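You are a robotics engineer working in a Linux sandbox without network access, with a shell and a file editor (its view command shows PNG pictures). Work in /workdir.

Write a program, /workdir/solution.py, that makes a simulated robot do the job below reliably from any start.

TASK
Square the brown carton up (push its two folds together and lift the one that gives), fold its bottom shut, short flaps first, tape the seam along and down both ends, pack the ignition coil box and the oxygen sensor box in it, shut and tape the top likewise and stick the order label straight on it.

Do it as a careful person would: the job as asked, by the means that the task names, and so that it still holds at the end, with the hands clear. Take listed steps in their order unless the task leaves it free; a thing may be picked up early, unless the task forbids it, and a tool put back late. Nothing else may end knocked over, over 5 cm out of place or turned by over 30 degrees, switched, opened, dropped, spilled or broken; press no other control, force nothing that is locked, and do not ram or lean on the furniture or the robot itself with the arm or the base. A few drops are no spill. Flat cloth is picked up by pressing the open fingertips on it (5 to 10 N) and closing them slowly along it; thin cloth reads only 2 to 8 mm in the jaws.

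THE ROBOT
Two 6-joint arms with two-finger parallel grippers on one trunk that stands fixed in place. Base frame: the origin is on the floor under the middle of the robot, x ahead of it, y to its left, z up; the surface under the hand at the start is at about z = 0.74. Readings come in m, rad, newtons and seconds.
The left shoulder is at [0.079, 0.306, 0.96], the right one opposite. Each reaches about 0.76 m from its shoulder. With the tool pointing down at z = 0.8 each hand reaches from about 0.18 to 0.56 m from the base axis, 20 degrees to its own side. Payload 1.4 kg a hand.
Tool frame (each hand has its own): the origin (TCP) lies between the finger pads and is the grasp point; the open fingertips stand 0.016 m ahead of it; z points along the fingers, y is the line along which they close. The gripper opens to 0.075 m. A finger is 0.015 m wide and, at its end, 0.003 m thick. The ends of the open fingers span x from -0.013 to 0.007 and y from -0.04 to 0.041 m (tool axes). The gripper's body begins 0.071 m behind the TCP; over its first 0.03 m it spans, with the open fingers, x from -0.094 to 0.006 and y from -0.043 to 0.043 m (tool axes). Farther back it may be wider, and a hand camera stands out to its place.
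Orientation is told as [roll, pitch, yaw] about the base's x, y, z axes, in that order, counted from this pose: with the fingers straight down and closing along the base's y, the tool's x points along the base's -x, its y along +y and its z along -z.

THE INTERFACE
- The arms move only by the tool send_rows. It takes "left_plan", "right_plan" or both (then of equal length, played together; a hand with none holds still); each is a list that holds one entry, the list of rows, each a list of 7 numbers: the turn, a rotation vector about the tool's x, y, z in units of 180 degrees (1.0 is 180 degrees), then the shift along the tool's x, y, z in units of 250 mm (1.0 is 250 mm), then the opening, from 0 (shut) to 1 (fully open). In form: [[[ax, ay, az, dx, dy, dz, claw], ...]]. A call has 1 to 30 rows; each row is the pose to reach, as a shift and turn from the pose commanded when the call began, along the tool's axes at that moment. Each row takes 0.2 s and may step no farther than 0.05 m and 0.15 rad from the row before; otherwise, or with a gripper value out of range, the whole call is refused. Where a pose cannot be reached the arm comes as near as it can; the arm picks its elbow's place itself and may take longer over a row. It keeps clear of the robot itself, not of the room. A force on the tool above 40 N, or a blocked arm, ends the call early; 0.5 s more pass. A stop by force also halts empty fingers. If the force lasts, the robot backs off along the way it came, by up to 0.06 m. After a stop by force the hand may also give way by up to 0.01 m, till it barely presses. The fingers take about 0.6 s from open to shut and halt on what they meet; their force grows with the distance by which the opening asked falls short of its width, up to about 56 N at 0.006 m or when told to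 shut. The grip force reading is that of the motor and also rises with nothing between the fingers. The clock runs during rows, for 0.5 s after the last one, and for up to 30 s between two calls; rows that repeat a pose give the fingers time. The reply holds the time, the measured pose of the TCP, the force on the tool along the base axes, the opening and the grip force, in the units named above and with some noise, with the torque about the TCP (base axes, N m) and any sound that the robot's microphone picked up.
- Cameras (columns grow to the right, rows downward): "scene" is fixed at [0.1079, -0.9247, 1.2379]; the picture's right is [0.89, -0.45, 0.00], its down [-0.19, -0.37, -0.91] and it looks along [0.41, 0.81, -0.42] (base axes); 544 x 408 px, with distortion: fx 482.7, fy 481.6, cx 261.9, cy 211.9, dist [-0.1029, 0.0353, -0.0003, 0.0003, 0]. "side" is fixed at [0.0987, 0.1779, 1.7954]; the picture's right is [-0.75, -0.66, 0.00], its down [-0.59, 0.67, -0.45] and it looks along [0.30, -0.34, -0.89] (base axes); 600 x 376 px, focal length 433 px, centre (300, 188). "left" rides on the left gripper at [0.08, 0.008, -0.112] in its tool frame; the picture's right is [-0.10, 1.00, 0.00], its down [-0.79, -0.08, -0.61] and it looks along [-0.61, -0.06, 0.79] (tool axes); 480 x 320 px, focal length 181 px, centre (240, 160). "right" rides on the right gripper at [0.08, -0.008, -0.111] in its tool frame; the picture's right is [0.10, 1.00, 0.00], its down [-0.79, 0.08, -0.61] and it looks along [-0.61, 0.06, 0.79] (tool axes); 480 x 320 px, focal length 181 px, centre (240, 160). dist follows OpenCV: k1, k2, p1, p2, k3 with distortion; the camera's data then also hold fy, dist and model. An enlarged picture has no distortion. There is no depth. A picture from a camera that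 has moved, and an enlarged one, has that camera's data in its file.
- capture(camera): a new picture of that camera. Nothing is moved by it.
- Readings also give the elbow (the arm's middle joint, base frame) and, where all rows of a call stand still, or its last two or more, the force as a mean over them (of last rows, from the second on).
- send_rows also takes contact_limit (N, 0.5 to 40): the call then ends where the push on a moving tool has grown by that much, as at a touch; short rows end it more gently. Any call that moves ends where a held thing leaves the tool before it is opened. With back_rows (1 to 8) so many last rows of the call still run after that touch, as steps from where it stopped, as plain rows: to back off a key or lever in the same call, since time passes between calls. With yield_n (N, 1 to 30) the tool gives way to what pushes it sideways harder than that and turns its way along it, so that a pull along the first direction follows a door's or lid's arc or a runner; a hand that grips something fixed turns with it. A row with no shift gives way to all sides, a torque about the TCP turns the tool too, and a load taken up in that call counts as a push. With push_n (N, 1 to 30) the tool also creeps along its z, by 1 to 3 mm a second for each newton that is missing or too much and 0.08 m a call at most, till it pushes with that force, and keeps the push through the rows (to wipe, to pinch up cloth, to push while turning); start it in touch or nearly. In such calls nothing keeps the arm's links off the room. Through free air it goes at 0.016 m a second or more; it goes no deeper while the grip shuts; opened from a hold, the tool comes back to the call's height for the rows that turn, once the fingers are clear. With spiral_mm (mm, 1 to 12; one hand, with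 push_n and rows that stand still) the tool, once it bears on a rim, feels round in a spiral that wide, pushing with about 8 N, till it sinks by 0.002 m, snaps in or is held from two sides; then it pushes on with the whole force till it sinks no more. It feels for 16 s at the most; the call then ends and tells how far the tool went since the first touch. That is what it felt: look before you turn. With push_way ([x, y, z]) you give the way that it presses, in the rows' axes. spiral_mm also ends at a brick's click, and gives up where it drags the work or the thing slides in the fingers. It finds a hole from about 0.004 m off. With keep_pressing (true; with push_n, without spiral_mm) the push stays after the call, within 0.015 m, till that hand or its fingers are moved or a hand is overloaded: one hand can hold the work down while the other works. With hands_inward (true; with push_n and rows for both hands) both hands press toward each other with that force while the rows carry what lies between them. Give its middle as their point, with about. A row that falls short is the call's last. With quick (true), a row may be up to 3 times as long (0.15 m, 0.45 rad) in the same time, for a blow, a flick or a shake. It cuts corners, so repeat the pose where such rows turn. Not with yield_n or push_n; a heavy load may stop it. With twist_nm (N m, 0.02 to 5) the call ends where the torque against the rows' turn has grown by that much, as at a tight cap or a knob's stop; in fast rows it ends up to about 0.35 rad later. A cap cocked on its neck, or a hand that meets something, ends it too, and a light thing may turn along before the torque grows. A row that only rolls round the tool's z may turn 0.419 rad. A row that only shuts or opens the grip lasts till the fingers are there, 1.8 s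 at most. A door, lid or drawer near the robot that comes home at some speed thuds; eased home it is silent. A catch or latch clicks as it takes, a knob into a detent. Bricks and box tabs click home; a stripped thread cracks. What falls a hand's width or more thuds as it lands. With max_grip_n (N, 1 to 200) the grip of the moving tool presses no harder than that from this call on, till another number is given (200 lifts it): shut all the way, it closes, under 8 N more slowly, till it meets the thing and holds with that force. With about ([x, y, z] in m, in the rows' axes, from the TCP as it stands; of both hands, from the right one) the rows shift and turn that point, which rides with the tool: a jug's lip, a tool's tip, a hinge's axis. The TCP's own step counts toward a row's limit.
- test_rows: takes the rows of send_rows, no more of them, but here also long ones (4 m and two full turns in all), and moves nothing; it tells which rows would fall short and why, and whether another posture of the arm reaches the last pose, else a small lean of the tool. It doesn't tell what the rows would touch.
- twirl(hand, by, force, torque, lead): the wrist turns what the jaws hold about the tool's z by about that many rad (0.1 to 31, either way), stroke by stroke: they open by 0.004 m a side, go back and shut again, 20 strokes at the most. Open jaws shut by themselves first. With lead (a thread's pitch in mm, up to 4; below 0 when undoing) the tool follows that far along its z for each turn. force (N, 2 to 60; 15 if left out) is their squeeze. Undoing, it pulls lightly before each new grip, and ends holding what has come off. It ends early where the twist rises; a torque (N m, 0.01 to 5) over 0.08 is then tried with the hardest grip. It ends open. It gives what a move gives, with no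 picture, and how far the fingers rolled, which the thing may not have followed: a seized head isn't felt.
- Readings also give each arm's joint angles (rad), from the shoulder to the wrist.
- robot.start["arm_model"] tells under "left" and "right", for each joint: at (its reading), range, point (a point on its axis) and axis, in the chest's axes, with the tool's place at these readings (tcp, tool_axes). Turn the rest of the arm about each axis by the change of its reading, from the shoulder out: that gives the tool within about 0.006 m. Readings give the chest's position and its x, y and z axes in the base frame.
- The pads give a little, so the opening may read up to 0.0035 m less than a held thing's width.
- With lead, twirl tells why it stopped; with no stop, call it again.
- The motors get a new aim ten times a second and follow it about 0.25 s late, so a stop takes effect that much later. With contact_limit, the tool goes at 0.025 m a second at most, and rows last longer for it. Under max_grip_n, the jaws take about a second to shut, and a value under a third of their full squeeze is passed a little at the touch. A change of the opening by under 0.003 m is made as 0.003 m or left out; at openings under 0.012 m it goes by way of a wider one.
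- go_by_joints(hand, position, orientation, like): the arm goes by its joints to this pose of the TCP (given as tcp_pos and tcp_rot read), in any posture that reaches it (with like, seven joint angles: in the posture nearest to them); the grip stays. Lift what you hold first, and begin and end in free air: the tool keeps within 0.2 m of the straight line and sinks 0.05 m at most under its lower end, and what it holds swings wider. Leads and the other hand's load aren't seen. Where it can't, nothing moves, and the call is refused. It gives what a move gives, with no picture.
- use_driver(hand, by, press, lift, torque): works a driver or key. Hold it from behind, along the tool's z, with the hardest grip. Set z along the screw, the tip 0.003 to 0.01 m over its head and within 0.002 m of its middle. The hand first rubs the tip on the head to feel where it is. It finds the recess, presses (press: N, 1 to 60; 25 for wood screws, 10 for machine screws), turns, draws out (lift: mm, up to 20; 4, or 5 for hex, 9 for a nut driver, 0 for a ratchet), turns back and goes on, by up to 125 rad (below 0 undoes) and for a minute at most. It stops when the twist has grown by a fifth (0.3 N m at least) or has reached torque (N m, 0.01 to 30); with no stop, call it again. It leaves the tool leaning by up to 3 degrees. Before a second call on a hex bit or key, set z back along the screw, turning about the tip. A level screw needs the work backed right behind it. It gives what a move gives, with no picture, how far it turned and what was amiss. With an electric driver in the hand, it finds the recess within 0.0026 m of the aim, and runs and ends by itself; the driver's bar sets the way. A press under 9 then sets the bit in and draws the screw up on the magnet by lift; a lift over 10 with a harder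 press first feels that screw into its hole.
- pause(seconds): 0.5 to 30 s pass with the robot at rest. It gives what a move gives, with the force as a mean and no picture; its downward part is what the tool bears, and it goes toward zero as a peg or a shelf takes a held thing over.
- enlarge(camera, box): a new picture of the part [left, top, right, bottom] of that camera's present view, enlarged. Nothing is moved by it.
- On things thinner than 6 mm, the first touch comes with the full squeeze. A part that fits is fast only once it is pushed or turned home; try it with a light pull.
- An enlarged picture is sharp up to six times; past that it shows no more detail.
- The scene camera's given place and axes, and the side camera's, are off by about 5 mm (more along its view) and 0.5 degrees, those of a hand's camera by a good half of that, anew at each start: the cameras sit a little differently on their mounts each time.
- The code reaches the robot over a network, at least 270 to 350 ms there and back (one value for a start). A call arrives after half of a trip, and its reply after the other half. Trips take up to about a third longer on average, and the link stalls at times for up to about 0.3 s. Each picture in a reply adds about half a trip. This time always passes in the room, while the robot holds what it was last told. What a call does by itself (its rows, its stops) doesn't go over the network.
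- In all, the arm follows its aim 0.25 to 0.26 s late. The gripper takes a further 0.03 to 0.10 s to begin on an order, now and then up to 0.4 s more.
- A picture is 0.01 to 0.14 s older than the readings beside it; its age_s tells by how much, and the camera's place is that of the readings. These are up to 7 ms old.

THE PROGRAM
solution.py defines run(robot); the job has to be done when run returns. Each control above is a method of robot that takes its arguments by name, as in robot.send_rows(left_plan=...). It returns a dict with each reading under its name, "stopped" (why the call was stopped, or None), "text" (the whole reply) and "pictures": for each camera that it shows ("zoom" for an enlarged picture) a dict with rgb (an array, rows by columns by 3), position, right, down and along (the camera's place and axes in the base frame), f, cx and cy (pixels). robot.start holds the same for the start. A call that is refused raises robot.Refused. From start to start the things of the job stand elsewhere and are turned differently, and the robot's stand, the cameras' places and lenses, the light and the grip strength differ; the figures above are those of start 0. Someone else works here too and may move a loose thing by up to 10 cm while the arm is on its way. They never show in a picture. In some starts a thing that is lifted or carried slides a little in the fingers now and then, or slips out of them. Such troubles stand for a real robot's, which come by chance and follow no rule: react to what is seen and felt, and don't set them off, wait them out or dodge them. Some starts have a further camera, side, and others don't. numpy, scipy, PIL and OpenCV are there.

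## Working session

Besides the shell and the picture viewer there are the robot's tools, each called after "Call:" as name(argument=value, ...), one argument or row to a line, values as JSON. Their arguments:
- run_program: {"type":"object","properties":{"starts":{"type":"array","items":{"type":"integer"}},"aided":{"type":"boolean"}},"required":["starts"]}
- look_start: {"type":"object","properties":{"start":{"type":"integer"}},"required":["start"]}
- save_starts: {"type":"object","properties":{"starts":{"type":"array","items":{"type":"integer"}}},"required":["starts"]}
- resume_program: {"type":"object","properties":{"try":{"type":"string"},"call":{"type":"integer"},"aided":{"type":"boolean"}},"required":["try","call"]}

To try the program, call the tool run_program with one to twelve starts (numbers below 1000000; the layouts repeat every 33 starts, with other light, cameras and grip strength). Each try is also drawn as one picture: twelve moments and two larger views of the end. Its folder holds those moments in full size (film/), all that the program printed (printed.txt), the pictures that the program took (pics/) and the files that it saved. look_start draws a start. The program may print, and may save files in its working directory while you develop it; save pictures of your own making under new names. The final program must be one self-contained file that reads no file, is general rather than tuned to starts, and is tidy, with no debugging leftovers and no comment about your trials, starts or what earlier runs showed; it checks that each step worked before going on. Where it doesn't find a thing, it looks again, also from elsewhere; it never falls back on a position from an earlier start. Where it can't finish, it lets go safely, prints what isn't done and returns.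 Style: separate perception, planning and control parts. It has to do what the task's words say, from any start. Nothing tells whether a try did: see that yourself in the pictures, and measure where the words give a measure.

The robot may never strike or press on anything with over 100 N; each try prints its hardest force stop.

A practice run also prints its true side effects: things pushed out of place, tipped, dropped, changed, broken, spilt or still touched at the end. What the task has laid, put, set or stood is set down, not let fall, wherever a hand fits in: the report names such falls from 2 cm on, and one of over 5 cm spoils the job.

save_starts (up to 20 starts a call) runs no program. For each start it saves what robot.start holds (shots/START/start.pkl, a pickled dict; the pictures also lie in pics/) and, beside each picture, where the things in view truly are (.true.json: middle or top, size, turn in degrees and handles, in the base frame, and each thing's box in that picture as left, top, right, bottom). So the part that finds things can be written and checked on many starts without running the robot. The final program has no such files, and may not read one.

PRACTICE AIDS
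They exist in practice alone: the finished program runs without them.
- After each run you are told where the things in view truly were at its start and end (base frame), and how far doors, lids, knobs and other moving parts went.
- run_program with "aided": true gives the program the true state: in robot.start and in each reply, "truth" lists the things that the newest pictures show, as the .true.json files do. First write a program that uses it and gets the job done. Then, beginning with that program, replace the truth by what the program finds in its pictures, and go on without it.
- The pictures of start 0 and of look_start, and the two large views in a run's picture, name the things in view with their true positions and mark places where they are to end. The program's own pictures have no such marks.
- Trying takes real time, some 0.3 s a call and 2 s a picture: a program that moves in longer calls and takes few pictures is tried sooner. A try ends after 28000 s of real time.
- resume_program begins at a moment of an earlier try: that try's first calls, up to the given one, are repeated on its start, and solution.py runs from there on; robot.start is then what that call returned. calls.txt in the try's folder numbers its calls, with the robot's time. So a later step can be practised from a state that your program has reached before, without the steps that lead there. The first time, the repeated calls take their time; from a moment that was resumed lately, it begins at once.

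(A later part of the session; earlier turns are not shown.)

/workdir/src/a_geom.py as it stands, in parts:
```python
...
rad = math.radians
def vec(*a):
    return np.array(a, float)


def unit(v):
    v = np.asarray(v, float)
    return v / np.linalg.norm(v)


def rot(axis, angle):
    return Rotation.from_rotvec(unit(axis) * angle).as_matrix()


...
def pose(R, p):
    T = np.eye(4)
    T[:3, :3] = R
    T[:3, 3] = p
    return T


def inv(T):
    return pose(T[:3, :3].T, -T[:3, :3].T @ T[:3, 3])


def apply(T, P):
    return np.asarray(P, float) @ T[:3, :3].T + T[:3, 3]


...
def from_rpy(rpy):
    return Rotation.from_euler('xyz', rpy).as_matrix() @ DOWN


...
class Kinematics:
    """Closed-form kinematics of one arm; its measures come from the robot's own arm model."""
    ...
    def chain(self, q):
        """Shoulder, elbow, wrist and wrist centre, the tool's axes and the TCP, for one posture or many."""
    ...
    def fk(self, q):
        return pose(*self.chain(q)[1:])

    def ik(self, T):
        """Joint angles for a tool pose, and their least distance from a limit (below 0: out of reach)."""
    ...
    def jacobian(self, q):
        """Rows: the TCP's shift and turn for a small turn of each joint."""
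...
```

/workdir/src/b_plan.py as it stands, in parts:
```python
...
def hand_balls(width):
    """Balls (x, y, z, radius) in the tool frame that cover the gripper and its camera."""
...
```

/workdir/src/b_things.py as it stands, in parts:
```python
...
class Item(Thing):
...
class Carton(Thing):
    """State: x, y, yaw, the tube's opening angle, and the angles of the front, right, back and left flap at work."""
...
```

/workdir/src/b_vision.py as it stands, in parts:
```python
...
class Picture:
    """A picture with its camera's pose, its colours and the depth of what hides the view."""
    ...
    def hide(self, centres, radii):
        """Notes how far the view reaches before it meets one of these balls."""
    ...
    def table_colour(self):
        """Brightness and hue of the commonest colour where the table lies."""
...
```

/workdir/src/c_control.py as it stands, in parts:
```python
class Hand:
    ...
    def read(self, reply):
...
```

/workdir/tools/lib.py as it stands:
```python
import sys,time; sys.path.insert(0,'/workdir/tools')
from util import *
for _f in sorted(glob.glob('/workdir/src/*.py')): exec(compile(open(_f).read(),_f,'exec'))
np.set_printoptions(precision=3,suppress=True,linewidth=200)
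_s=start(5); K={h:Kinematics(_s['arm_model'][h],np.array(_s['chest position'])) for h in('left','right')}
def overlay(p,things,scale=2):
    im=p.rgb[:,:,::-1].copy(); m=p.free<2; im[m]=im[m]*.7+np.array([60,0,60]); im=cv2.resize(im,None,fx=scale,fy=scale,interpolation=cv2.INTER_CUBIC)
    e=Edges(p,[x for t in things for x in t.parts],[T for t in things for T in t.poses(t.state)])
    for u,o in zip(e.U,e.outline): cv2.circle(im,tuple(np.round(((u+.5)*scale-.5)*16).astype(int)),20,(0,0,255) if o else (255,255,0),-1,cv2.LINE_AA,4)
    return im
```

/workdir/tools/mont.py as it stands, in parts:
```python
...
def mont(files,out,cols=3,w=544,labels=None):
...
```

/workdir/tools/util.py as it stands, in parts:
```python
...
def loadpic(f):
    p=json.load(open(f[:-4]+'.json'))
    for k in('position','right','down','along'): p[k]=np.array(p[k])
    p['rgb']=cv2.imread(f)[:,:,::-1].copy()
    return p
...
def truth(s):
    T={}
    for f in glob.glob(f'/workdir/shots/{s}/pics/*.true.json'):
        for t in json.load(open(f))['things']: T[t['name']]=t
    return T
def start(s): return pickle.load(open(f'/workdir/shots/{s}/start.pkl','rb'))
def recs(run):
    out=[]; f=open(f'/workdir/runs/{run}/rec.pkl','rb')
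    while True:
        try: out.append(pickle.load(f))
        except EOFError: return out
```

View /workdir/view/a.png

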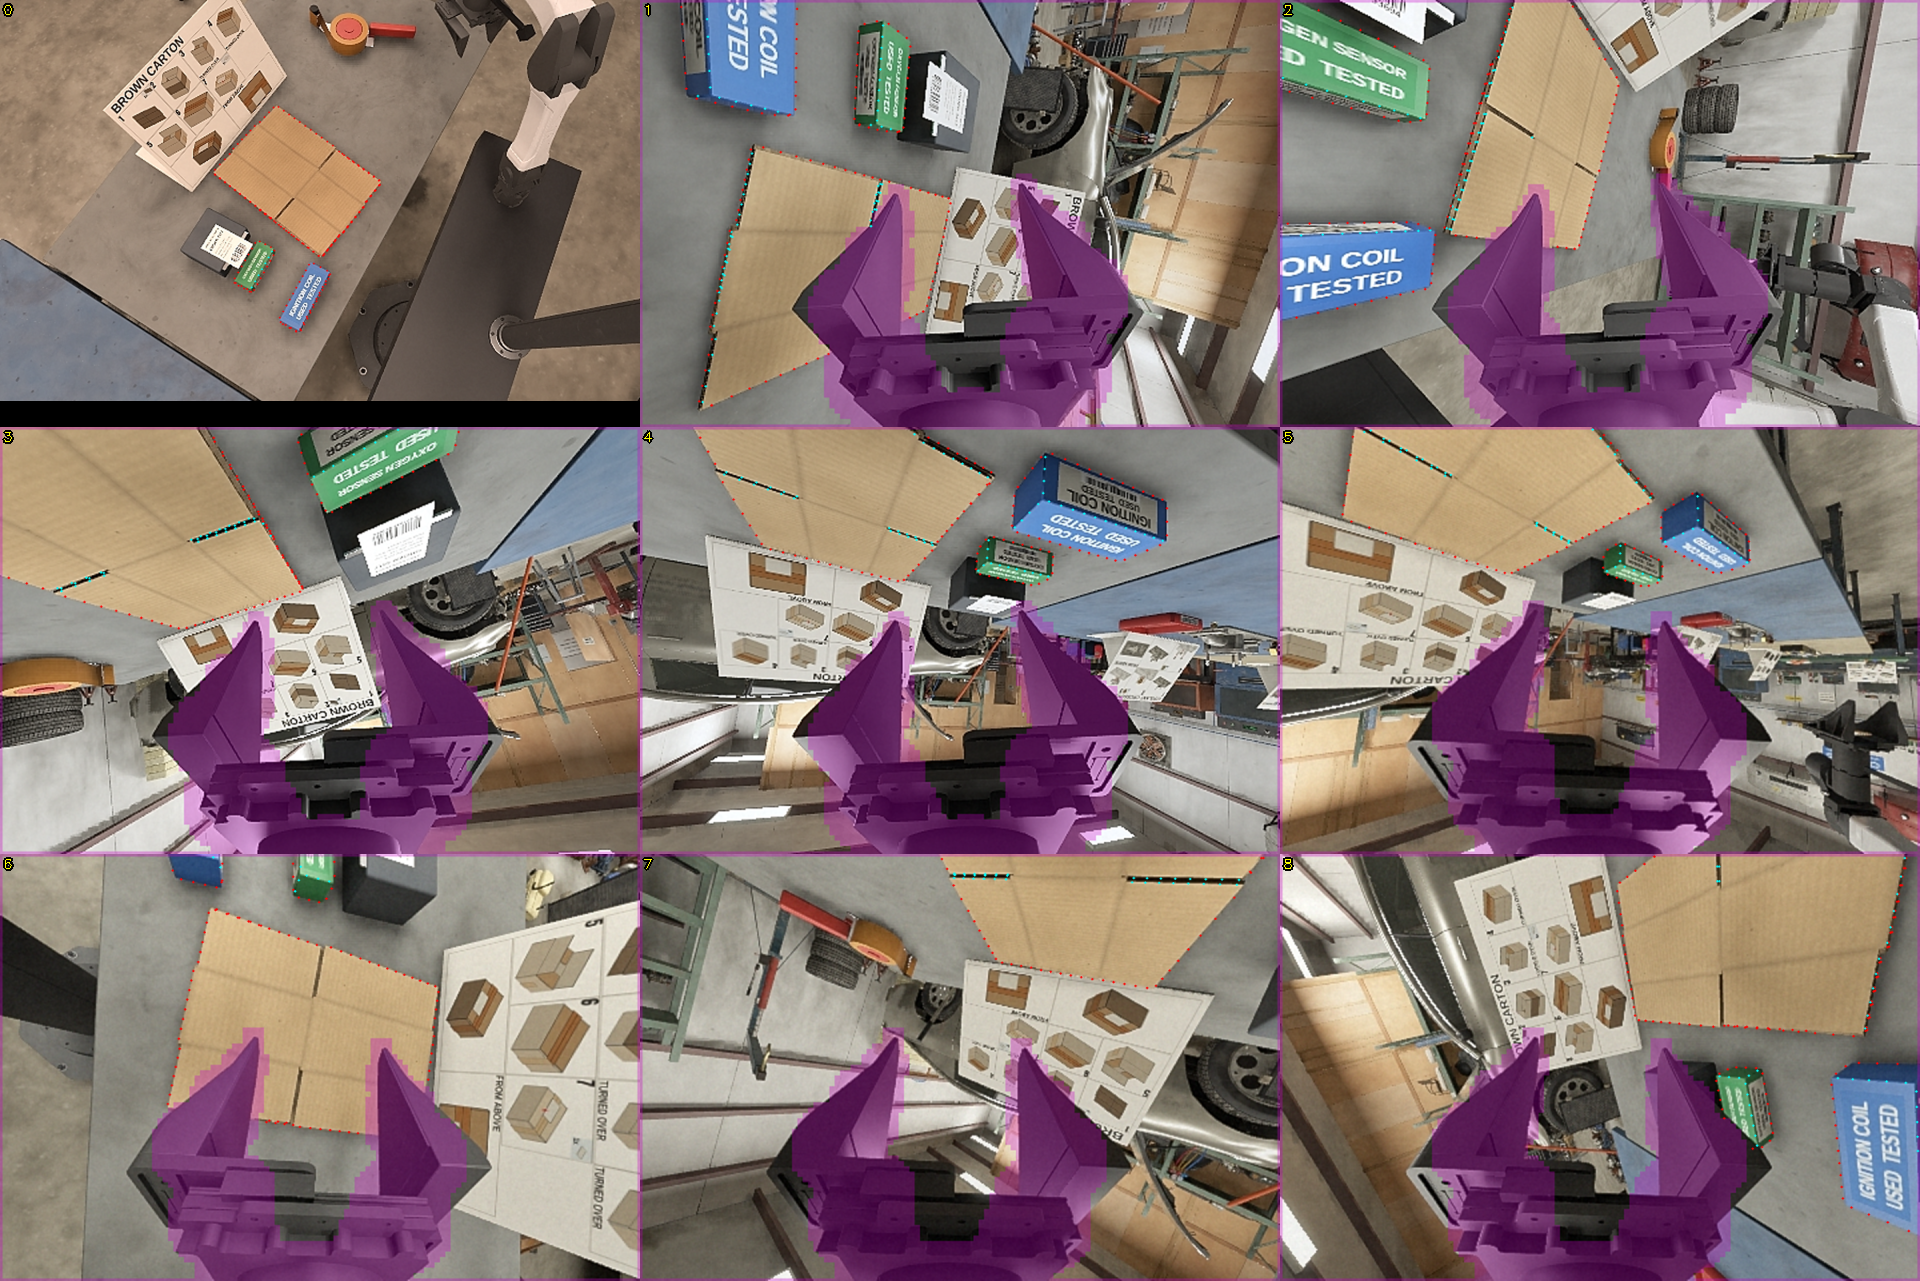

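```bash
cd /workdir && cat > tools/calib.py <<'E'
exec(open('/workdir/tools/lib.py').read())
def known(T):
    c=Carton(); t=T['brown carton left wall']; yaw=rad(T['brown carton inside']['yaw']+90); p=vec(*t['centre'])+rot(Z,yaw)@vec(0,-.105,0); c.state[:3]=p[0],p[1],yaw
    th=[c]
    for n,col in (('ignition coil box','blue'),('oxygen sensor box','green')):
        if n in T: i=Item(n,T[n]['size'],col); i.state=vec(*T[n]['centre'][:2],rad(T[n]['yaw'])); th.append(i)
    return th
def measure(run,s):
    T=truth(s); st=start(s); MOUNT={h:inv(pose(from_rpy(st[h+'_tcp_rot']),st[h+'_tcp_pos']))@Picture(st['pictures'][h],h).T for h in K}
    out={h:[] for h in K}
    for f in sorted(glob.glob('/workdir/runs/%s/pics/*.png'%run)):
        cam=f.split('_')[-1][:-4]
        if cam not in K or '000_' in f: continue
        p=Picture(loadpic(f),cam); th=known(T); Tt=p.T@inv(MOUNT[cam])
        B=hand_balls(.075)[:-3]; p.hide(apply(Tt,B[:,:3]),B[:,3]); p.grey=p.table_colour()
        if p.grey is None: continue
        tw,cov,q=fit(th,[[.0005,.0005,.004]+[0]*(len(t.state)-3) for t in th],[p],np.diag([.015]*3+[.06]*3)**2)
        if q[0]>.8: out[cam].append(dict(T=Tt,cam=p.told,tw=tw,cov=cov[-6:,-6:],q=K[cam].ik(Tt)[0]))
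    return out
if __name__=='__main__':
    D={r:measure(r,int(r.split('start')[1])) for r in sys.argv[1:]}
    pickle.dump(D,open('/workdir/view/calib.pkl','wb'))
E
python3 tools/calib.py 054_start24 054_start5
cat > /tmp/c2.py <<'E'
exec(open('/workdir/tools/lib.py').read())
D=pickle.load(open('/workdir/view/calib.pkl','rb'))
def grav(k,q):
    (s,e,w,c),R,tcp=k.chain(q); J=k.jacobian(q); tau=np.zeros(6)
    for m,p,n in ((1.4,(s+e)/2,2),(1.,(e+w)/2,3),(.45,(w+c)/2,4),(.4,c,5),(.7,tcp+R@vec(-.035,0,-.09),6)):
        f=-Z*9.81*m; tau[:n]+=(J.T@np.r_[f,np.cross(p-tcp,f)])[:n]
    return tau
np.set_printoptions(precision=1,suppress=True,linewidth=200,floatmode='fixed',sign=' ')
for r,h in (('054_start24','left'),('054_start24','right'),('054_start5','left')):
    print(r,h)
    for x in D[r][h]:
        k=K[h]; J=k.jacobian(x['q']); d=x['cam'][:3,3]-x['T'][:3,3]; J[:3]+=np.cross(J[3:].T,d).T
        Ji=np.linalg.inv(J); print(np.degrees(Ji@x['tw']),'sd %.1f'%np.degrees(np.sqrt(np.diag(Ji@x['cov']@Ji.T))).max(),' '.join('%5.2f'%v for v in grav(k,x['q'])[1:]),x['q'])
E
python3 /tmp/c2.py
```

```text
054_start24 left
[-2.3  6.1 -8.7  7.3 -0.7  2.4] sd 3.6 11.98  5.70  0.82  0.14 -0.02 [ 0.7  0.8  0.7  1.0  1.3  0.3]
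[-1.4  4.0 -5.8  5.8  0.6  3.0] sd 3.3 11.75  5.47  0.73 -0.13 -0.01 [ 1.0  0.8  0.6  1.1  1.9  0.7]
[-1.2  1.2 -0.6  2.9  1.5  3.0] sd 0.9 10.90  5.38  0.34 -0.26  0.02 [ 1.1  0.7  1.2  0.9  2.2  0.6]
[-1.0  1.2 -1.4  2.4  1.9  2.3] sd 1.2 11.85  5.05 -0.02 -0.45  0.05 [ 1.1  0.9  0.9  1.3  2.6 -0.1]
[-0.9  2.4 -3.3  3.7  2.7  2.5] sd 0.7 11.65  5.09  0.05 -0.28  0.01 [ 1.0  0.9  1.0  1.2  2.0 -1.4]
[-1.3  1.0  0.5 -0.0  0.8  1.7] sd 1.8 12.77  5.95  1.07 -0.23  0.05 [ 1.2  0.9  1.1  0.0  2.5 -1.7]
[-1.0  1.7 -1.6  3.0  0.5  2.8] sd 0.9  9.15  5.80  1.28 -0.12  0.05 [ 0.9  0.4  1.9 -0.3  2.0 -1.9]
[-1.3  2.2 -1.8  3.0  0.6  3.1] sd 0.6  6.37  5.22  1.33  0.03  0.05 [ 0.7  0.1  2.4 -0.5  1.3 -1.9]
[-0.9  2.4 -3.1  4.5  1.5  2.9] sd 0.6  8.93  5.79  0.96  0.09  0.04 [ 0.6  0.4  1.7  0.3  1.2 -1.5]
[-1.3  2.4 -2.7  4.6  1.3  2.7] sd 1.0  9.45  5.91  0.88 -0.03  0.01 [ 0.9  0.4  1.5  0.5  1.6 -0.3]
[-1.5  1.5 -0.8  3.2  1.5  2.6] sd 0.9  9.65  5.78  0.81  0.03 -0.01 [ 1.0  0.5  1.5  0.5  1.5  0.1]
[-0.8  1.7 -1.6  3.6  1.1  3.2] sd 0.5  9.49  5.71  0.90 -0.15  0.01 [ 0.7  0.5  1.7  0.3  2.0  0.1]
[-1.7  1.6 -0.8  3.2  0.5  2.8] sd 0.4  6.71  5.54  1.08 -0.02 -0.02 [ 0.9  0.1  2.2 -0.0  1.7  0.5]
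[-0.6  3.1 -4.3  6.0  0.9  3.4] sd 0.5  8.43  5.72  0.76  0.15 -0.03 [ 0.4  0.3  1.7  0.5  1.3  0.9]
[-0.7  2.4 -2.5  4.5  1.0  3.3] sd 0.5  7.84  5.69  0.99  0.14 -0.04 [ 0.6  0.3  1.9  0.2  1.3  1.4]
[-1.4  0.8  0.2  1.5  0.9  2.3] sd 0.6  8.43  5.29  0.41 -0.30 -0.01 [ 1.2  0.4  1.7  0.7  2.3  1.4]
[-1.4  1.5 -0.9  1.1  0.1  2.0] sd 1.0  8.84  5.39  0.95 -0.27  0.05 [ 0.9  0.4  1.9 -0.2  2.7 -0.5]
[-0.2  2.6 -3.3  5.8  1.8  2.4] sd 0.9  8.31  4.94  0.77  0.34 -0.04 [ 0.3  0.4  2.0 -0.1  0.4  0.0]
054_start24 right
[ 1.1  2.4 -1.2  0.5  2.9  2.4] sd 0.6  4.76  5.91  0.89  0.05  0.00 [-0.0 -0.1  2.1  0.5  1.4 -0.3]
[ 0.2  2.2 -0.2 -0.5  2.5  1.5] sd 0.7  2.65  5.94  1.04  0.03 -0.00 [ 0.6 -0.4  2.5  0.2  1.5 -0.0]
[ 0.2  3.8 -0.3 -2.4  1.7  1.7] sd 1.4  3.15  5.48  1.35  0.05 -0.04 [ 0.3 -0.3  2.7 -0.5  1.4  0.8]
[ 1.3  2.5 -0.4 -1.0  2.6  2.5] sd 0.8  3.66  5.32  1.01  0.24 -0.05 [ 0.0 -0.2  2.6 -0.1  0.8  0.8]
[ 2.1  1.0 -0.3 -0.5  3.1  3.7] sd 1.2  6.27  4.99  0.48  0.38 -0.02 [-0.2  0.2  2.1  0.5  0.8  1.6]
[ 1.1  0.8  0.9 -1.3  2.3  3.2] sd 1.4  7.74  5.01  0.37  0.38 -0.02 [-0.1  0.3  1.9  0.6  0.8  1.5]
[ 0.2  1.7 -0.1 -0.4  2.0  2.2] sd 1.6  4.12  5.87  0.85 -0.02 -0.03 [ 0.3 -0.2  2.2  0.6  1.7  1.3]
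[ 0.0  2.0 -0.7  0.1  1.9  1.3] sd 0.9  6.65  5.93  1.18 -0.04 -0.04 [ 0.6  0.1  2.1  0.0  1.8  1.1]
[ 0.3  0.9  0.8 -0.7  2.8  1.3] sd 1.1  8.25  5.75  0.70 -0.20 -0.02 [ 0.8  0.3  1.6  0.7  2.1  1.2]
[ 0.2 -0.6  2.4 -3.0  3.2  0.3] sd 1.6  9.23  4.78 -0.19 -0.40  0.02 [ 0.8  0.6  1.5  1.3  2.5  1.4]
[ 1.3  0.8  0.7 -0.5  3.1  2.2] sd 5.1  8.00  5.54  0.47 -0.09 -0.02 [ 0.4  0.3  1.6  1.0  1.9  1.8]
[ 0.0  0.8  0.1  0.1  2.6  1.4] sd 0.7  8.64  5.55  0.60 -0.23  0.02 [ 0.8  0.4  1.7  0.6  2.1  0.2]
[-0.2  0.7 -0.0 -0.5  2.7  0.8] sd 1.0  8.57  4.86 -0.16 -0.28  0.03 [ 0.7  0.5  1.5  1.3  2.1  0.0]
[-0.7  0.5 -0.8 -0.1  2.1 -0.6] sd 1.3  9.78  5.21  0.13 -0.43  0.05 [ 0.9  0.6  1.2  1.2  2.5 -0.1]
[ 0.7  2.5 -2.3  1.5  2.8  1.7] sd 1.2  5.92  5.66  0.70 -0.25  0.04 [ 0.4  0.0  2.0  0.6  2.1 -0.8]
[-0.8  0.9  0.6 -5.1  1.4 -2.6] sd 2.8  7.43  4.92  0.73 -0.36  0.06 [ 0.7  0.3  2.1 -0.1  2.9 -0.4]
[ 0.9  3.5 -2.1  0.5  2.9  2.0] sd 2.0  2.56  6.14  1.21 -0.01  0.05 [ 0.3 -0.4  2.5  0.1  1.5 -1.6]
[ 0.6  3.4 -2.1  0.4  2.8  1.8] sd 1.5  2.62  5.86  1.12 -0.06  0.04 [ 0.4 -0.4  2.6  0.1  1.6 -1.9]
054_start5 left
[ 0.6 -0.4  0.6  0.1  1.6 -1.5] sd 1.0  9.96  5.61  0.65  0.14  0.01 [ 0.7  0.5  1.5  0.6  1.2 -0.8]
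[ 0.7  0.7 -0.7  1.0  1.5 -1.8] sd 0.9  9.52  5.86  0.85 -0.03  0.01 [ 0.9  0.5  1.5  0.5  1.6 -0.3]
[ 0.3  1.1 -1.8  1.9  1.3 -2.1] sd 0.7  9.57  5.77  0.81  0.03 -0.01 [ 1.0  0.5  1.6  0.5  1.5  0.1]
[ 1.0  1.1 -1.6  1.4  1.8 -1.9] sd 1.7 11.85  5.99  0.92  0.04  0.01 [ 0.9  0.8  1.0  0.7  1.4 -0.4]
[ 0.2  2.3 -3.6  2.8  0.7 -1.7] sd 0.7 10.89  5.38  0.34 -0.26  0.02 [ 1.1  0.7  1.2  0.9  2.2  0.6]
[ 0.3  2.8 -4.7  3.3  0.6 -2.1] sd 1.2 10.35  5.48  0.41 -0.07 -0.01 [ 1.1  0.6  1.2  1.1  1.8  0.8]
[-0.2  1.7 -3.2  3.0  0.6 -2.4] sd 0.9 10.11  5.53  0.60  0.09 -0.03 [ 1.0  0.6  1.5  0.7  1.5  1.5]
[-0.4  4.7 -8.8  5.5  0.6 -2.5] sd 1.6 11.87  5.24  0.22  0.18 -0.01 [ 1.0  0.9  0.8  1.3  1.3  1.6]
[-0.1  3.5 -5.7  3.0  0.7 -2.5] sd 7.2 12.61  5.33  0.34  0.45 -0.06 [ 0.8  1.0  0.6  1.2  0.5  0.3]
[ 0.3 -0.4  0.4 -0.4  1.1 -1.4] sd 3.4 10.74  4.87 -0.08  0.41 -0.01 [ 0.6  0.8  1.3  1.2  0.6 -1.4]
[ 0.2  0.1  0.9  0.0  0.9 -2.4] sd 0.7  9.71  5.29  1.31 -0.00  0.05 [ 0.8  0.6  1.9 -0.4  1.5 -1.6]
[ 0.2  0.3  0.0  1.0  0.8 -2.6] sd 1.1  8.21  5.55  1.21 -0.10  0.05 [ 1.2  0.3  2.0 -0.2  1.8 -1.2]
[ 0.8  0.6  4.2 -5.0  1.7 -2.8] sd 1.6  7.77  5.85  1.21 -0.12  0.05 [ 1.3  0.2  2.0 -0.1  1.9 -1.5]
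[-0.2  1.7 -2.5  2.5  0.2 -1.8] sd 1.0 11.55  5.06  0.03 -0.44  0.01 [ 1.4  0.9  1.1  1.2  2.4 -1.5]
[ 0.9  0.4 -1.5  2.3  1.5 -2.1] sd 0.5  6.72  5.53  1.09 -0.02 -0.02 [ 0.9  0.1  2.2 -0.0  1.7  0.5]
[ 0.2  0.2 -1.0  1.9  1.3 -2.7] sd 0.5  6.83  5.47  1.16  0.07 -0.04 [ 0.9  0.2  2.2 -0.1  1.4  1.0]
[ 0.4 -0.2 -1.4  3.3  1.4 -2.9] sd 0.7  8.15  5.34  1.24  0.13 -0.06 [ 0.7  0.3  2.1 -0.5  0.9  1.3]
```

```bash
cd /workdir && cat > /tmp/c3.py <<'E'
exec(open('/workdir/tools/lib.py').read())
D=pickle.load(open('/workdir/view/calib.pkl','rb'))
def grav(k,q):
    (s,e,w,c),R,tcp=k.chain(q); J=k.jacobian(q); tau=np.zeros(6)
    for m,p,n in ((1.4,(s+e)/2,2),(1.,(e+w)/2,3),(.45,(w+c)/2,4),(.4,c,5),(.7,tcp+R@vec(-.035,0,-.09),6)):
        f=-Z*9.81*m; tau[:n]+=(J.T@np.r_[f,np.cross(p-tcp,f)])[:n]
    return tau
np.set_printoptions(precision=1,suppress=True,linewidth=200,floatmode='fixed',sign=' ')
d=rad(1)
def feats(k,x):
    J=k.jacobian(x['q']); J[:3]+=np.cross(J[3:].T,x['cam'][:3,3]-x['T'][:3,3]).T; R=x['T'][:3,:3]; tau=grav(k,x['q'])
    (s,e,w,c),_,_=k.chain(x['q'])
    return dict(off=(J*d,[1.5]*6),mount=(block_diag(R*1e-3,R*d),[2.5]*3+[.3]*3),base=(np.vstack([np.eye(3)*1e-3,np.zeros((3,3))]),[2]*3),
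      grav=((J*tau*d)[:,1:5],[.1,.1,1.5,1.5]),play=((J*np.tanh(tau/.03)*d)[:,3:],[.5]*3),gain=(J*(x['q']-vec(.5,.4,1.8,.3,1.57,0))*d,[1]*6),
      links=(np.vstack([np.array([unit(e-s),unit(w-e)]).T*1e-3,np.zeros((3,2))]),[2,2]))
for use in (['off','mount'],['off','mount','grav'],['off','mount','grav','base'],['off','mount','grav','play'],['off','mount','grav','gain'],['off','mount','grav','links']):
  print(use)
  for r in D:
   for h in D[r]:
    X_=D[r][h]
    if len(X_)<12: continue
    F=[feats(K[h],x) for x in X_]; A=[np.hstack([f[u][0] for u in use]) for f in F]; sd=np.concatenate([F[0][u][1] for u in use])
    H=np.diag(1/sd**2); g=0
    for a,x in zip(A,X_):
        W=np.linalg.inv(x['cov']+np.diag([.0005]*3+[.001]*3)**2); H=H+a.T@W@a; g=g+a.T@W@x['tw']
    z=np.linalg.solve(H,g); res=np.array([x['tw']-a@z for a,x in zip(A,X_)])
    chi=np.mean([e@np.linalg.solve(x['cov'],e) for e,x in zip(res,X_)])/6
    print('  ',r[4:],h[0],'rms',np.sqrt((res**2).mean(0))*[1e3,1e3,1e3,57,57,57],'chi %.2f'%chi,z*np.where(sd==.1,10,1))
E
python3 /tmp/c3.py
```

```text
['off', 'mount']
   start24 l rms [ 4.7  3.0  2.5  0.3  0.5  0.5] chi 21.77 [-0.5  1.4 -1.5  3.5  1.8  3.3  0.7  1.6  2.3 -0.3  0.4 -0.2]
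   start24 r rms [ 2.2  2.2  2.2  0.3  0.3  0.2] chi 8.49 [ 0.9  0.6 -0.8  1.4  2.9  2.0  0.1 -2.5  6.4 -0.2  0.2  0.2]
   start5 l rms [ 2.3  2.9  3.4  0.3  0.3  0.3] chi 4.22 [-0.2  0.8 -0.4  0.5  0.6 -2.4 -2.8 -3.3 -3.0 -0.1  0.2  0.2]
['off', 'mount', 'grav']
   start24 l rms [ 4.1  3.0  2.4  0.4  0.4  0.5] chi 15.32 [-0.6  1.9 -2.2  3.4  1.5  3.2  1.1  1.7  2.0 -0.3  0.4 -0.2 -0.3  0.5  0.6 -0.5]
   start24 r rms [ 1.6  2.4  2.0  0.3  0.3  0.2] chi 4.86 [ 0.8  0.8 -1.5  1.2  2.8  1.9  1.1 -2.4  6.6 -0.1  0.0  0.1  0.1  0.6  0.6 -0.4]
   start5 l rms [ 2.2  2.8  3.5  0.3  0.3  0.3] chi 3.77 [-0.1  0.4 -0.3  0.5  0.6 -2.4 -2.4 -3.3 -1.3 -0.1  0.1  0.2  0.3 -0.4  0.5  0.5]
['off', 'mount', 'grav', 'base']
   start24 l rms [ 2.7  1.9  2.1  0.3  0.4  0.2] chi 5.11 [ 0.1 -0.8  0.5  2.8  1.6  3.8  1.8  0.7 -1.3 -0.4  0.4 -0.2  0.7  0.7  0.3  0.4 14.1 -1.5 -0.7]
   start24 r rms [ 2.0  2.2  2.2  0.3  0.4  0.2] chi 2.51 [ 1.0 -0.8 -0.1  1.0  2.8  2.1  1.3 -1.5  3.7 -0.0  0.0  0.1  0.7  1.0  0.4  0.2  7.9  1.7 -0.6]
   start5 l rms [ 2.0  1.7  3.7  0.3  0.4  0.2] chi 2.82 [-0.3 -0.3  0.6 -0.0  0.5 -2.4 -1.6 -2.8 -1.5 -0.1  0.0  0.2  0.6  0.0  0.4  0.9  1.0 -4.3  3.4]
['off', 'mount', 'grav', 'play']
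   start24 l rms [ 4.1  3.0  2.4  0.4  0.4  0.5] chi 14.91 [-0.6  1.8 -2.1  3.1  1.5  3.2  0.8  1.7  1.8 -0.3  0.4 -0.2 -0.3  0.4  0.5 -1.3  0.3  0.2 -0.1]
   start24 r rms [ 1.6  2.4  1.9  0.3  0.3  0.2] chi 4.33 [ 0.8  1.2 -1.5  1.1  2.7  1.9  1.2 -2.4  6.2 -0.1  0.0  0.1 -0.2  0.6  0.3 -0.3  0.2 -0.1 -0.0]
   start5 l rms [ 2.2  2.8  3.5  0.3  0.4  0.2] chi 3.54 [-0.1  0.3 -0.2  0.5  0.6 -2.4 -2.2 -3.2 -1.2 -0.1  0.1  0.2  0.3 -0.7  0.5  0.0  0.0  0.1  0.1]
['off', 'mount', 'grav', 'gain']
   start24 l rms [ 4.1  2.9  2.2  0.4  0.5  0.4] chi 9.98 [-0.3  0.7 -2.4  3.0  1.6  3.2  1.7  1.8  1.2 -0.2  0.2 -0.2  1.4  0.4  1.2 -2.7 -1.1 -0.4  0.9  1.0 -1.3  0.1]
   start24 r rms [ 1.7  2.7  2.1  0.3  0.3  0.3] chi 3.41 [ 0.8  1.1 -1.8  1.2  2.9  1.9  2.3 -2.4  4.4 -0.1 -0.1  0.1  0.4  0.3  0.6  0.3 -0.7 -0.9 -0.3 -0.0  0.2  0.1]
   start5 l rms [ 2.1  2.2  3.5  0.3  0.4  0.3] chi 2.99 [ 0.2 -0.1 -1.5  0.9  0.5 -2.4 -1.8 -3.2 -3.0 -0.2  0.0  0.2  1.3  0.9  0.2  0.5 -0.7 -0.2  0.5  0.1 -0.0  0.0]
['off', 'mount', 'grav', 'links']
   start24 l rms [ 3.7  3.5  2.5  0.4  0.4  0.5] chi 13.34 [-0.6  1.0 -1.5  3.2  1.5  3.3  2.2  1.5  2.6 -0.3  0.3 -0.2  0.1  1.0  0.5 -0.2  3.8  2.3]
   start24 r rms [ 1.7  2.3  1.9  0.3  0.3  0.2] chi 4.86 [ 0.8  0.5 -1.5  1.3  2.7  1.9  0.9 -2.2  6.3 -0.1  0.1  0.1  0.3  0.7  0.7 -0.5 -1.0  0.9]
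   start5 l rms [ 2.2  1.9  3.7  0.3  0.4  0.2] chi 3.34 [-0.2 -0.4  0.3  0.4  0.5 -2.3 -1.8 -3.1 -0.2 -0.1  0.1  0.2  0.6 -0.0  0.4  0.8  3.0  1.6]
```

```bash
cd /workdir && cat > /tmp/c4.py <<'E'
__name__='x'; exec(open('/workdir/tools/calib.py').read())
for run,s in (('054_start24',24),('054_start5',5)):
    T=truth(s); st=start(s); MOUNT={h:inv(pose(from_rpy(st[h+'_tcp_rot']),st[h+'_tcp_pos']))@Picture(st['pictures'][h],h).T for h in K}
    print(MOUNT['left'][:3,3],st['pictures']['left']['f'],st['pictures']['right']['f'],[k for k in st['pictures']['left'] if k!='rgb'])
    ps=[]
    for f in sorted(glob.glob('/workdir/runs/%s/pics/*.png'%run))[6::3]:
        cam=f.split('_')[-1][:-4]
        p=Picture(loadpic(f),cam); Tt=p.T@inv(MOUNT[cam])
        B=hand_balls(.075)[:-3]; p.hide(apply(Tt,B[:,:3]),B[:,3]); p.grey=p.table_colour()
        th=known(T); tw,cov,q=fit(th,[[.0005,.0005,.004]+[0]*(len(t.state)-3) for t in th],[p],np.diag([.015]*3+[.06]*3)**2)
        if q[0]>.8: ps.append(p)
    th=known(T); before=[p.T for p in ps]
    tw,cov,q=fit(th,[[0]*3+[.02]+[0]*4]+[[.005,.005,.03]]*2,ps,np.diag(([.004]*3+[.01]*3)*len(ps))**2)
    print(q,[(a.state-b.state)[:4]*1000 for a,b in zip(th,known(T))]); print(tw.reshape(-1,6).mean(0)*1000)
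    if s==24: ims=[overlay(p,th,4) for p in ps]; cv2.imwrite('/workdir/view/a.png',np.vstack([ims[0][:520],ims[2][:700]]))
r=recs('054_start24')
for x in r[5:60:9]:
    for h in K:
        q=np.array(x['r'][h+'_joint angles'])[Kinematics.USED]; T=pose(from_rpy(x['r'][h+'_tcp_rot']),x['r'][h+'_tcp_pos']); print(h,(K[h].fk(q)-T)[:3,3]*1000,end=' ')
    print(x['r']['chest position'],x['r']['chest axes'][2])
E
python3 /tmp/c4.py
```

```text
[ 0.081  0.007 -0.111] 181.3 181.3 ['position', 'right', 'down', 'along', 'f', 'cx', 'cy', 'age_s']
[0.995 0.87  0.909] [array([ 0.   ,  0.   , -0.   , -2.478]), array([-0.521, -1.369,  6.295]), array([-0.521, -2.406,  0.268])]
[ 0.024 -0.241 -0.293 -0.2    0.214  0.233]
[ 0.081  0.007 -0.111] 181.3 181.3 ['position', 'right', 'down', 'along', 'f', 'cx', 'cy', 'age_s']
[0.972 0.776 0.954] [array([-0.   ,  0.   , -0.   ,  0.374]), array([-0.236,  0.227,  9.542]), array([-0.086,  0.109, -9.502])]
[ 0.051 -0.049  0.063 -0.087 -0.107  0.191]
left [ 0.352  0.024 -0.359] right [ 0.585 -0.312  0.212] [0.0, 0.0001, 0.9601] [0.0, 0.0, 1.0]
left [ 0.421 -0.505  0.309] right [ 0.585 -0.312  0.212] [0.0, 0.0001, 0.9601] [0.0, 0.0, 1.0]
left [ 0.309 -0.361 -0.009] right [ 0.162  0.054 -0.371] [0.0, 0.0001, 0.9601] [0.0, 0.0, 1.0]
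left [ 0.309 -0.361 -0.009] right [ 0.146 -0.641 -0.221] [0.0, 0.0001, 0.9601] [0.0, 0.0, 1.0]
```

View /workdir/view/a.png

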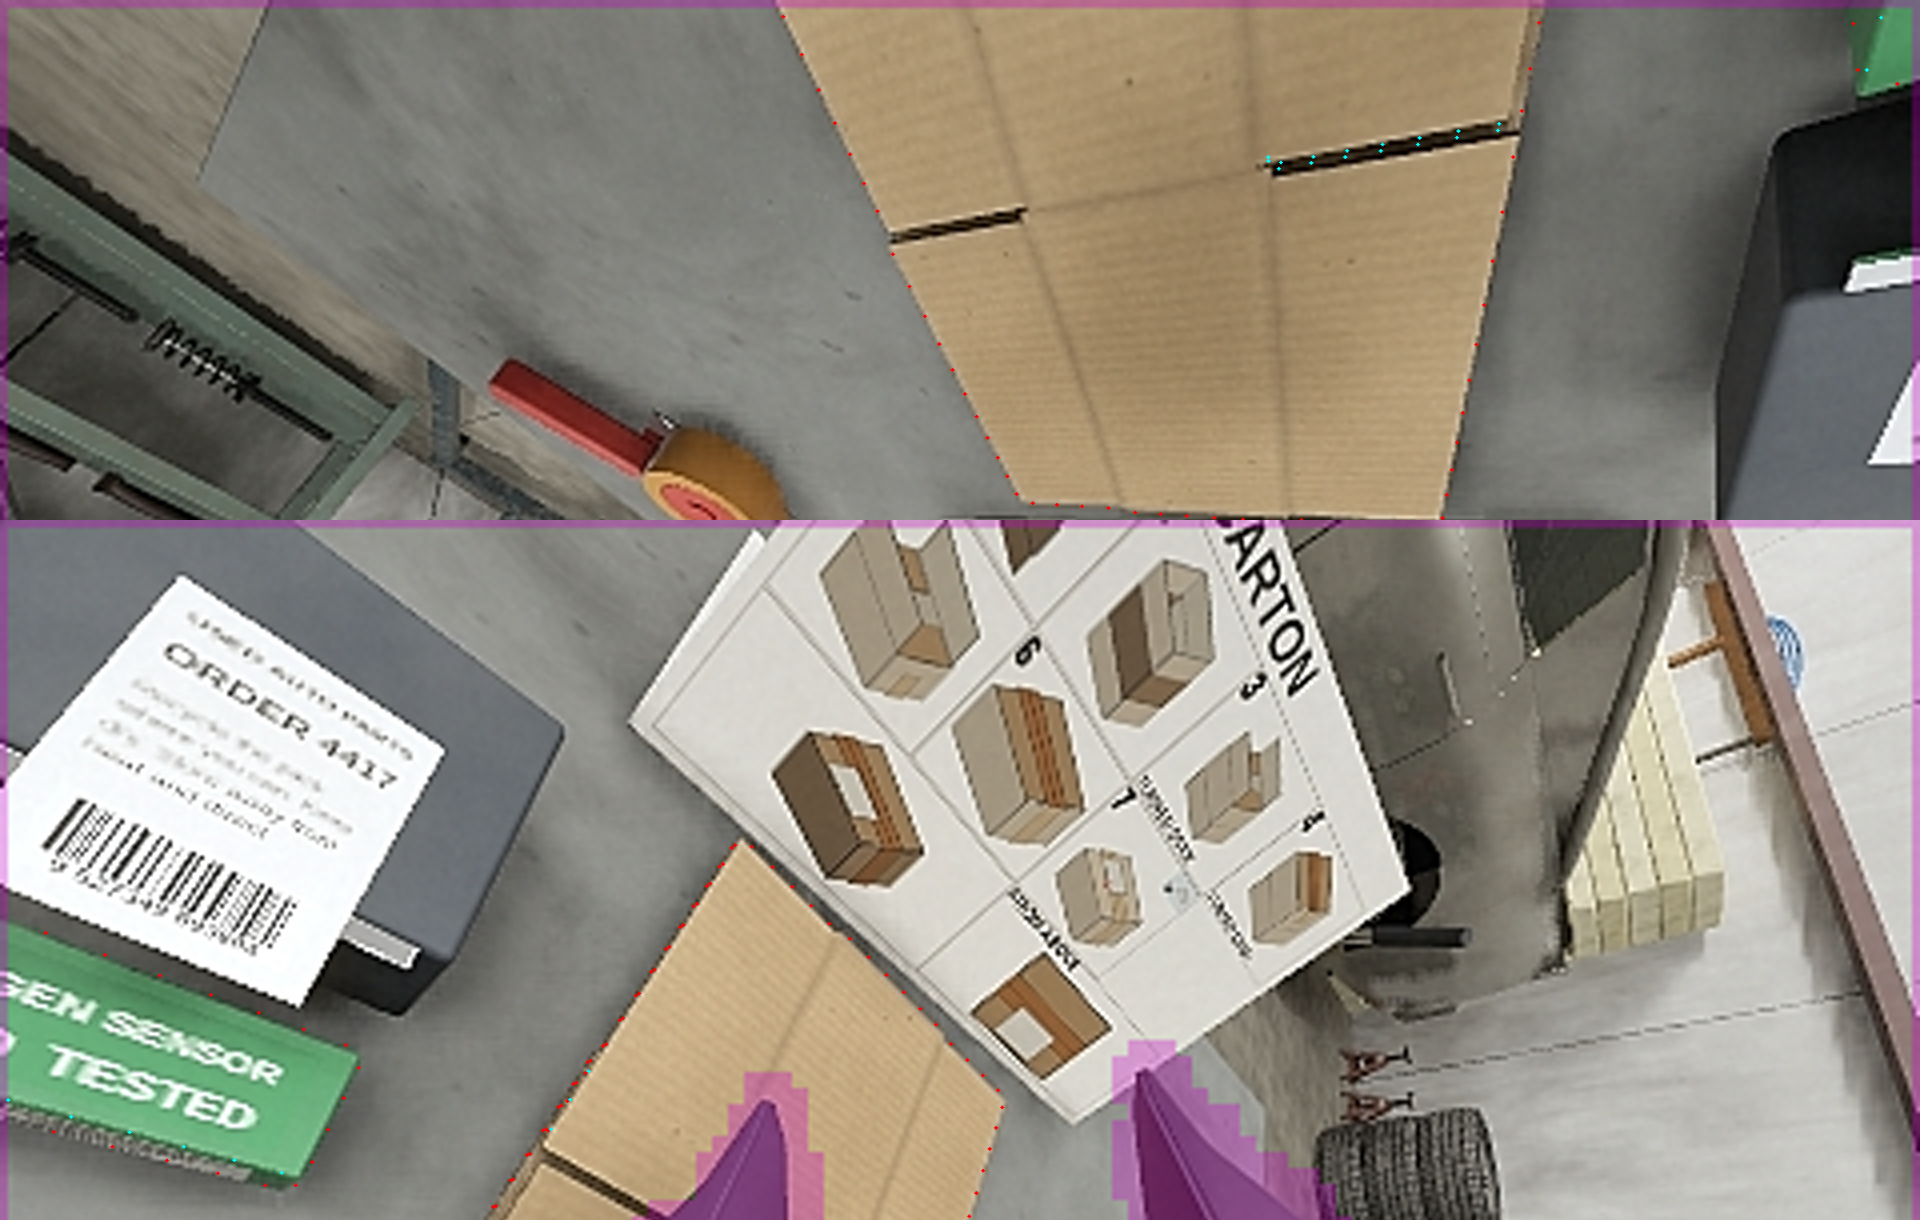

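```bash
cd /workdir && cat > /tmp/c5.py <<'E'
exec(open('/workdir/tools/lib.py').read())
exec(open('/tmp/c2.py').read().split('\n',2)[2].split('np.set_print')[0])
np.set_printoptions(precision=2,suppress=True,linewidth=200,floatmode='fixed',sign=' ')
for run in ('054_start24','054_start5'):
  r=recs(run)
  for h in K:
    E=[];S=[];G=[];prev=None;Fo=[]
    for x in r:
        if h not in x['moved']: continue
        qc=K[h].ik(x['cmd'][h])[0]; q=K[h].ik(pose(from_rpy(x['r'][h+'_tcp_rot']),x['r'][h+'_tcp_pos']))[0]
        if prev is not None: E.append(np.degrees(q-qc)); S.append(np.clip((qc-prev)/.03,-1,1)); G.append(grav(K[h],q))
        prev=qc
    E,S,G=map(np.array,(E,S,G))
    if len(E)<12: continue
    print(run,h,len(E))
    for j in range(6):
        A=np.c_[S[:,j],G[:,j]] if j in(1,2,3) else S[:,j:j+1]; c=np.linalg.lstsq(A,E[:,j],rcond=None)[0]; print('  j',j+1,c,'rms %.2f -> %.2f med %.2f'%(np.sqrt((E[:,j]**2).mean()),(E[:,j]-A@c).std(),np.median(abs(E[:,j]-A@c))))
E
python3 /tmp/c5.py
```

```text
054_start24 left 19
  j 1 [-0.19] rms 0.21 -> 0.08 med 0.04
  j 2 [-0.64  0.01] rms 0.70 -> 0.33 med 0.20
  j 3 [-0.50  0.00] rms 0.61 -> 0.35 med 0.31
  j 4 [-0.43  0.04] rms 0.53 -> 0.29 med 0.21
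  j 5 [-0.37] rms 0.40 -> 0.16 med 0.12
  j 6 [-0.21] rms 0.26 -> 0.16 med 0.10
054_start24 right 19
  j 1 [-0.17] rms 0.23 -> 0.16 med 0.07
  j 2 [-0.48  0.01] rms 0.49 -> 0.18 med 0.09
  j 3 [-0.34  0.01] rms 0.45 -> 0.31 med 0.22
  j 4 [-0.42  0.02] rms 0.59 -> 0.39 med 0.20
  j 5 [-0.40] rms 0.46 -> 0.23 med 0.13
  j 6 [-0.25] rms 0.37 -> 0.27 med 0.12
054_start5 left 19
  j 1 [-0.24] rms 0.30 -> 0.14 med 0.11
  j 2 [-0.68  0.00] rms 0.76 -> 0.35 med 0.25
  j 3 [-0.70  0.09] rms 0.94 -> 0.52 med 0.39
  j 4 [-0.32 -0.24] rms 0.68 -> 0.57 med 0.28
  j 5 [-0.40] rms 0.44 -> 0.17 med 0.13
  j 6 [-0.31] rms 0.39 -> 0.19 med 0.20
```

```bash
cd /workdir
cat > /tmp/l1.py <<'E'
exec(open('/workdir/tools/lib.py').read())
for s in range(33):
    T=truth(s)
    for n in T:
        if not n.startswith('brown') and n not in('ignition coil box','oxygen sensor box','order label','label feeder'): print(s,n,T[n].get('centre'),T[n].get('size'),T[n].get('yaw'))
print({(n,tuple(t['size'])) for s in range(33) for n,t in truth(s).items() if 'size' in t and n!='leaflet'})
mont([f'/workdir/shots/{s}/pics/000_scene.png' for s in range(33)],'/workdir/view/a.png',7,270,labels=[str(s) for s in range(33)])
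print([np.round(start(s)['pictures']['scene']['position'],2).tolist() for s in range(33)])
E
python3 /tmp/l1.py
```

```text
0 scrap tray [0.605, 0.637, 0.755] [0.13, 0.15, 0.03] -89.0
9 red tape gun [0.494, -0.578, 0.769] [0.307, 0.125, 0.058] -13.0
13 red tape gun [0.473, -0.476, 0.769] [0.307, 0.125, 0.058] -15.0
13 leaflet [0.723, -0.099, 0.873] [0.42, 0.193, 0.265] -89.0
21 red tape gun [0.401, -0.558, 0.769] [0.307, 0.125, 0.058] -11.0
21 leaflet [0.702, -0.367, 0.873] [0.42, 0.193, 0.265] -94.0
{('oxygen sensor box', (0.11, 0.045, 0.04)), ('ignition coil box', (0.15, 0.052, 0.045)), ('red tape gun', (0.307, 0.125, 0.058)), ('brown carton', (0.21, 0.101, 0.004)), ('label feeder', (0.12, 0.118, 0.075)), ('order label', (0.064, 0.1, 0.0)), ('scrap tray', (0.13, 0.15, 0.03)), ('brown carton inside', (0.198, 0.138))}
[[0.11, -0.92, 1.24], [0.19, 0.24, 2.18], [0.06, 0.15, 2.15], [-0.06, -0.71, 1.08], [0.26, -1.22, 1.21], [-0.15, -0.75, 1.21], [0.1, -0.8, 1.05], [0.1, -0.95, 1.06], [-0.18, -0.75, 1.21], [-0.42, -1.1, 1.12], [0.06, 0.13, 1.84], [-0.01, -1.17, 1.41], [0.01, -0.73, 1.23], [0.09, 0.06, 1.72], [0.02, -1.15, 1.09], [-0.01, -0.8, 1.1], [0.02, -0.82, 1.23], [0.07, -0.8, 1.27], [0.35, -0.89, 1.21], [-0.06, -1.15, 1.43], [0.04, 1.15, 1.25], [-0.07, -1.26, 1.33], [0.07, -0.91, 1.16], [0.34, -0.1, 1.86], [0.11, -0.8, 1.22], [0.05, -0.07, 2.2], [-0.1, -0.69, 1.17], [0.08, 0.68, 1.17], [0.34, -0.83, 1.06], [-0.15, -1.24, 1.28], [0.17, -0.89, 1.06], [-0.22, -0.69, 1.25], [0.21, 0.81, 1.11]]
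```

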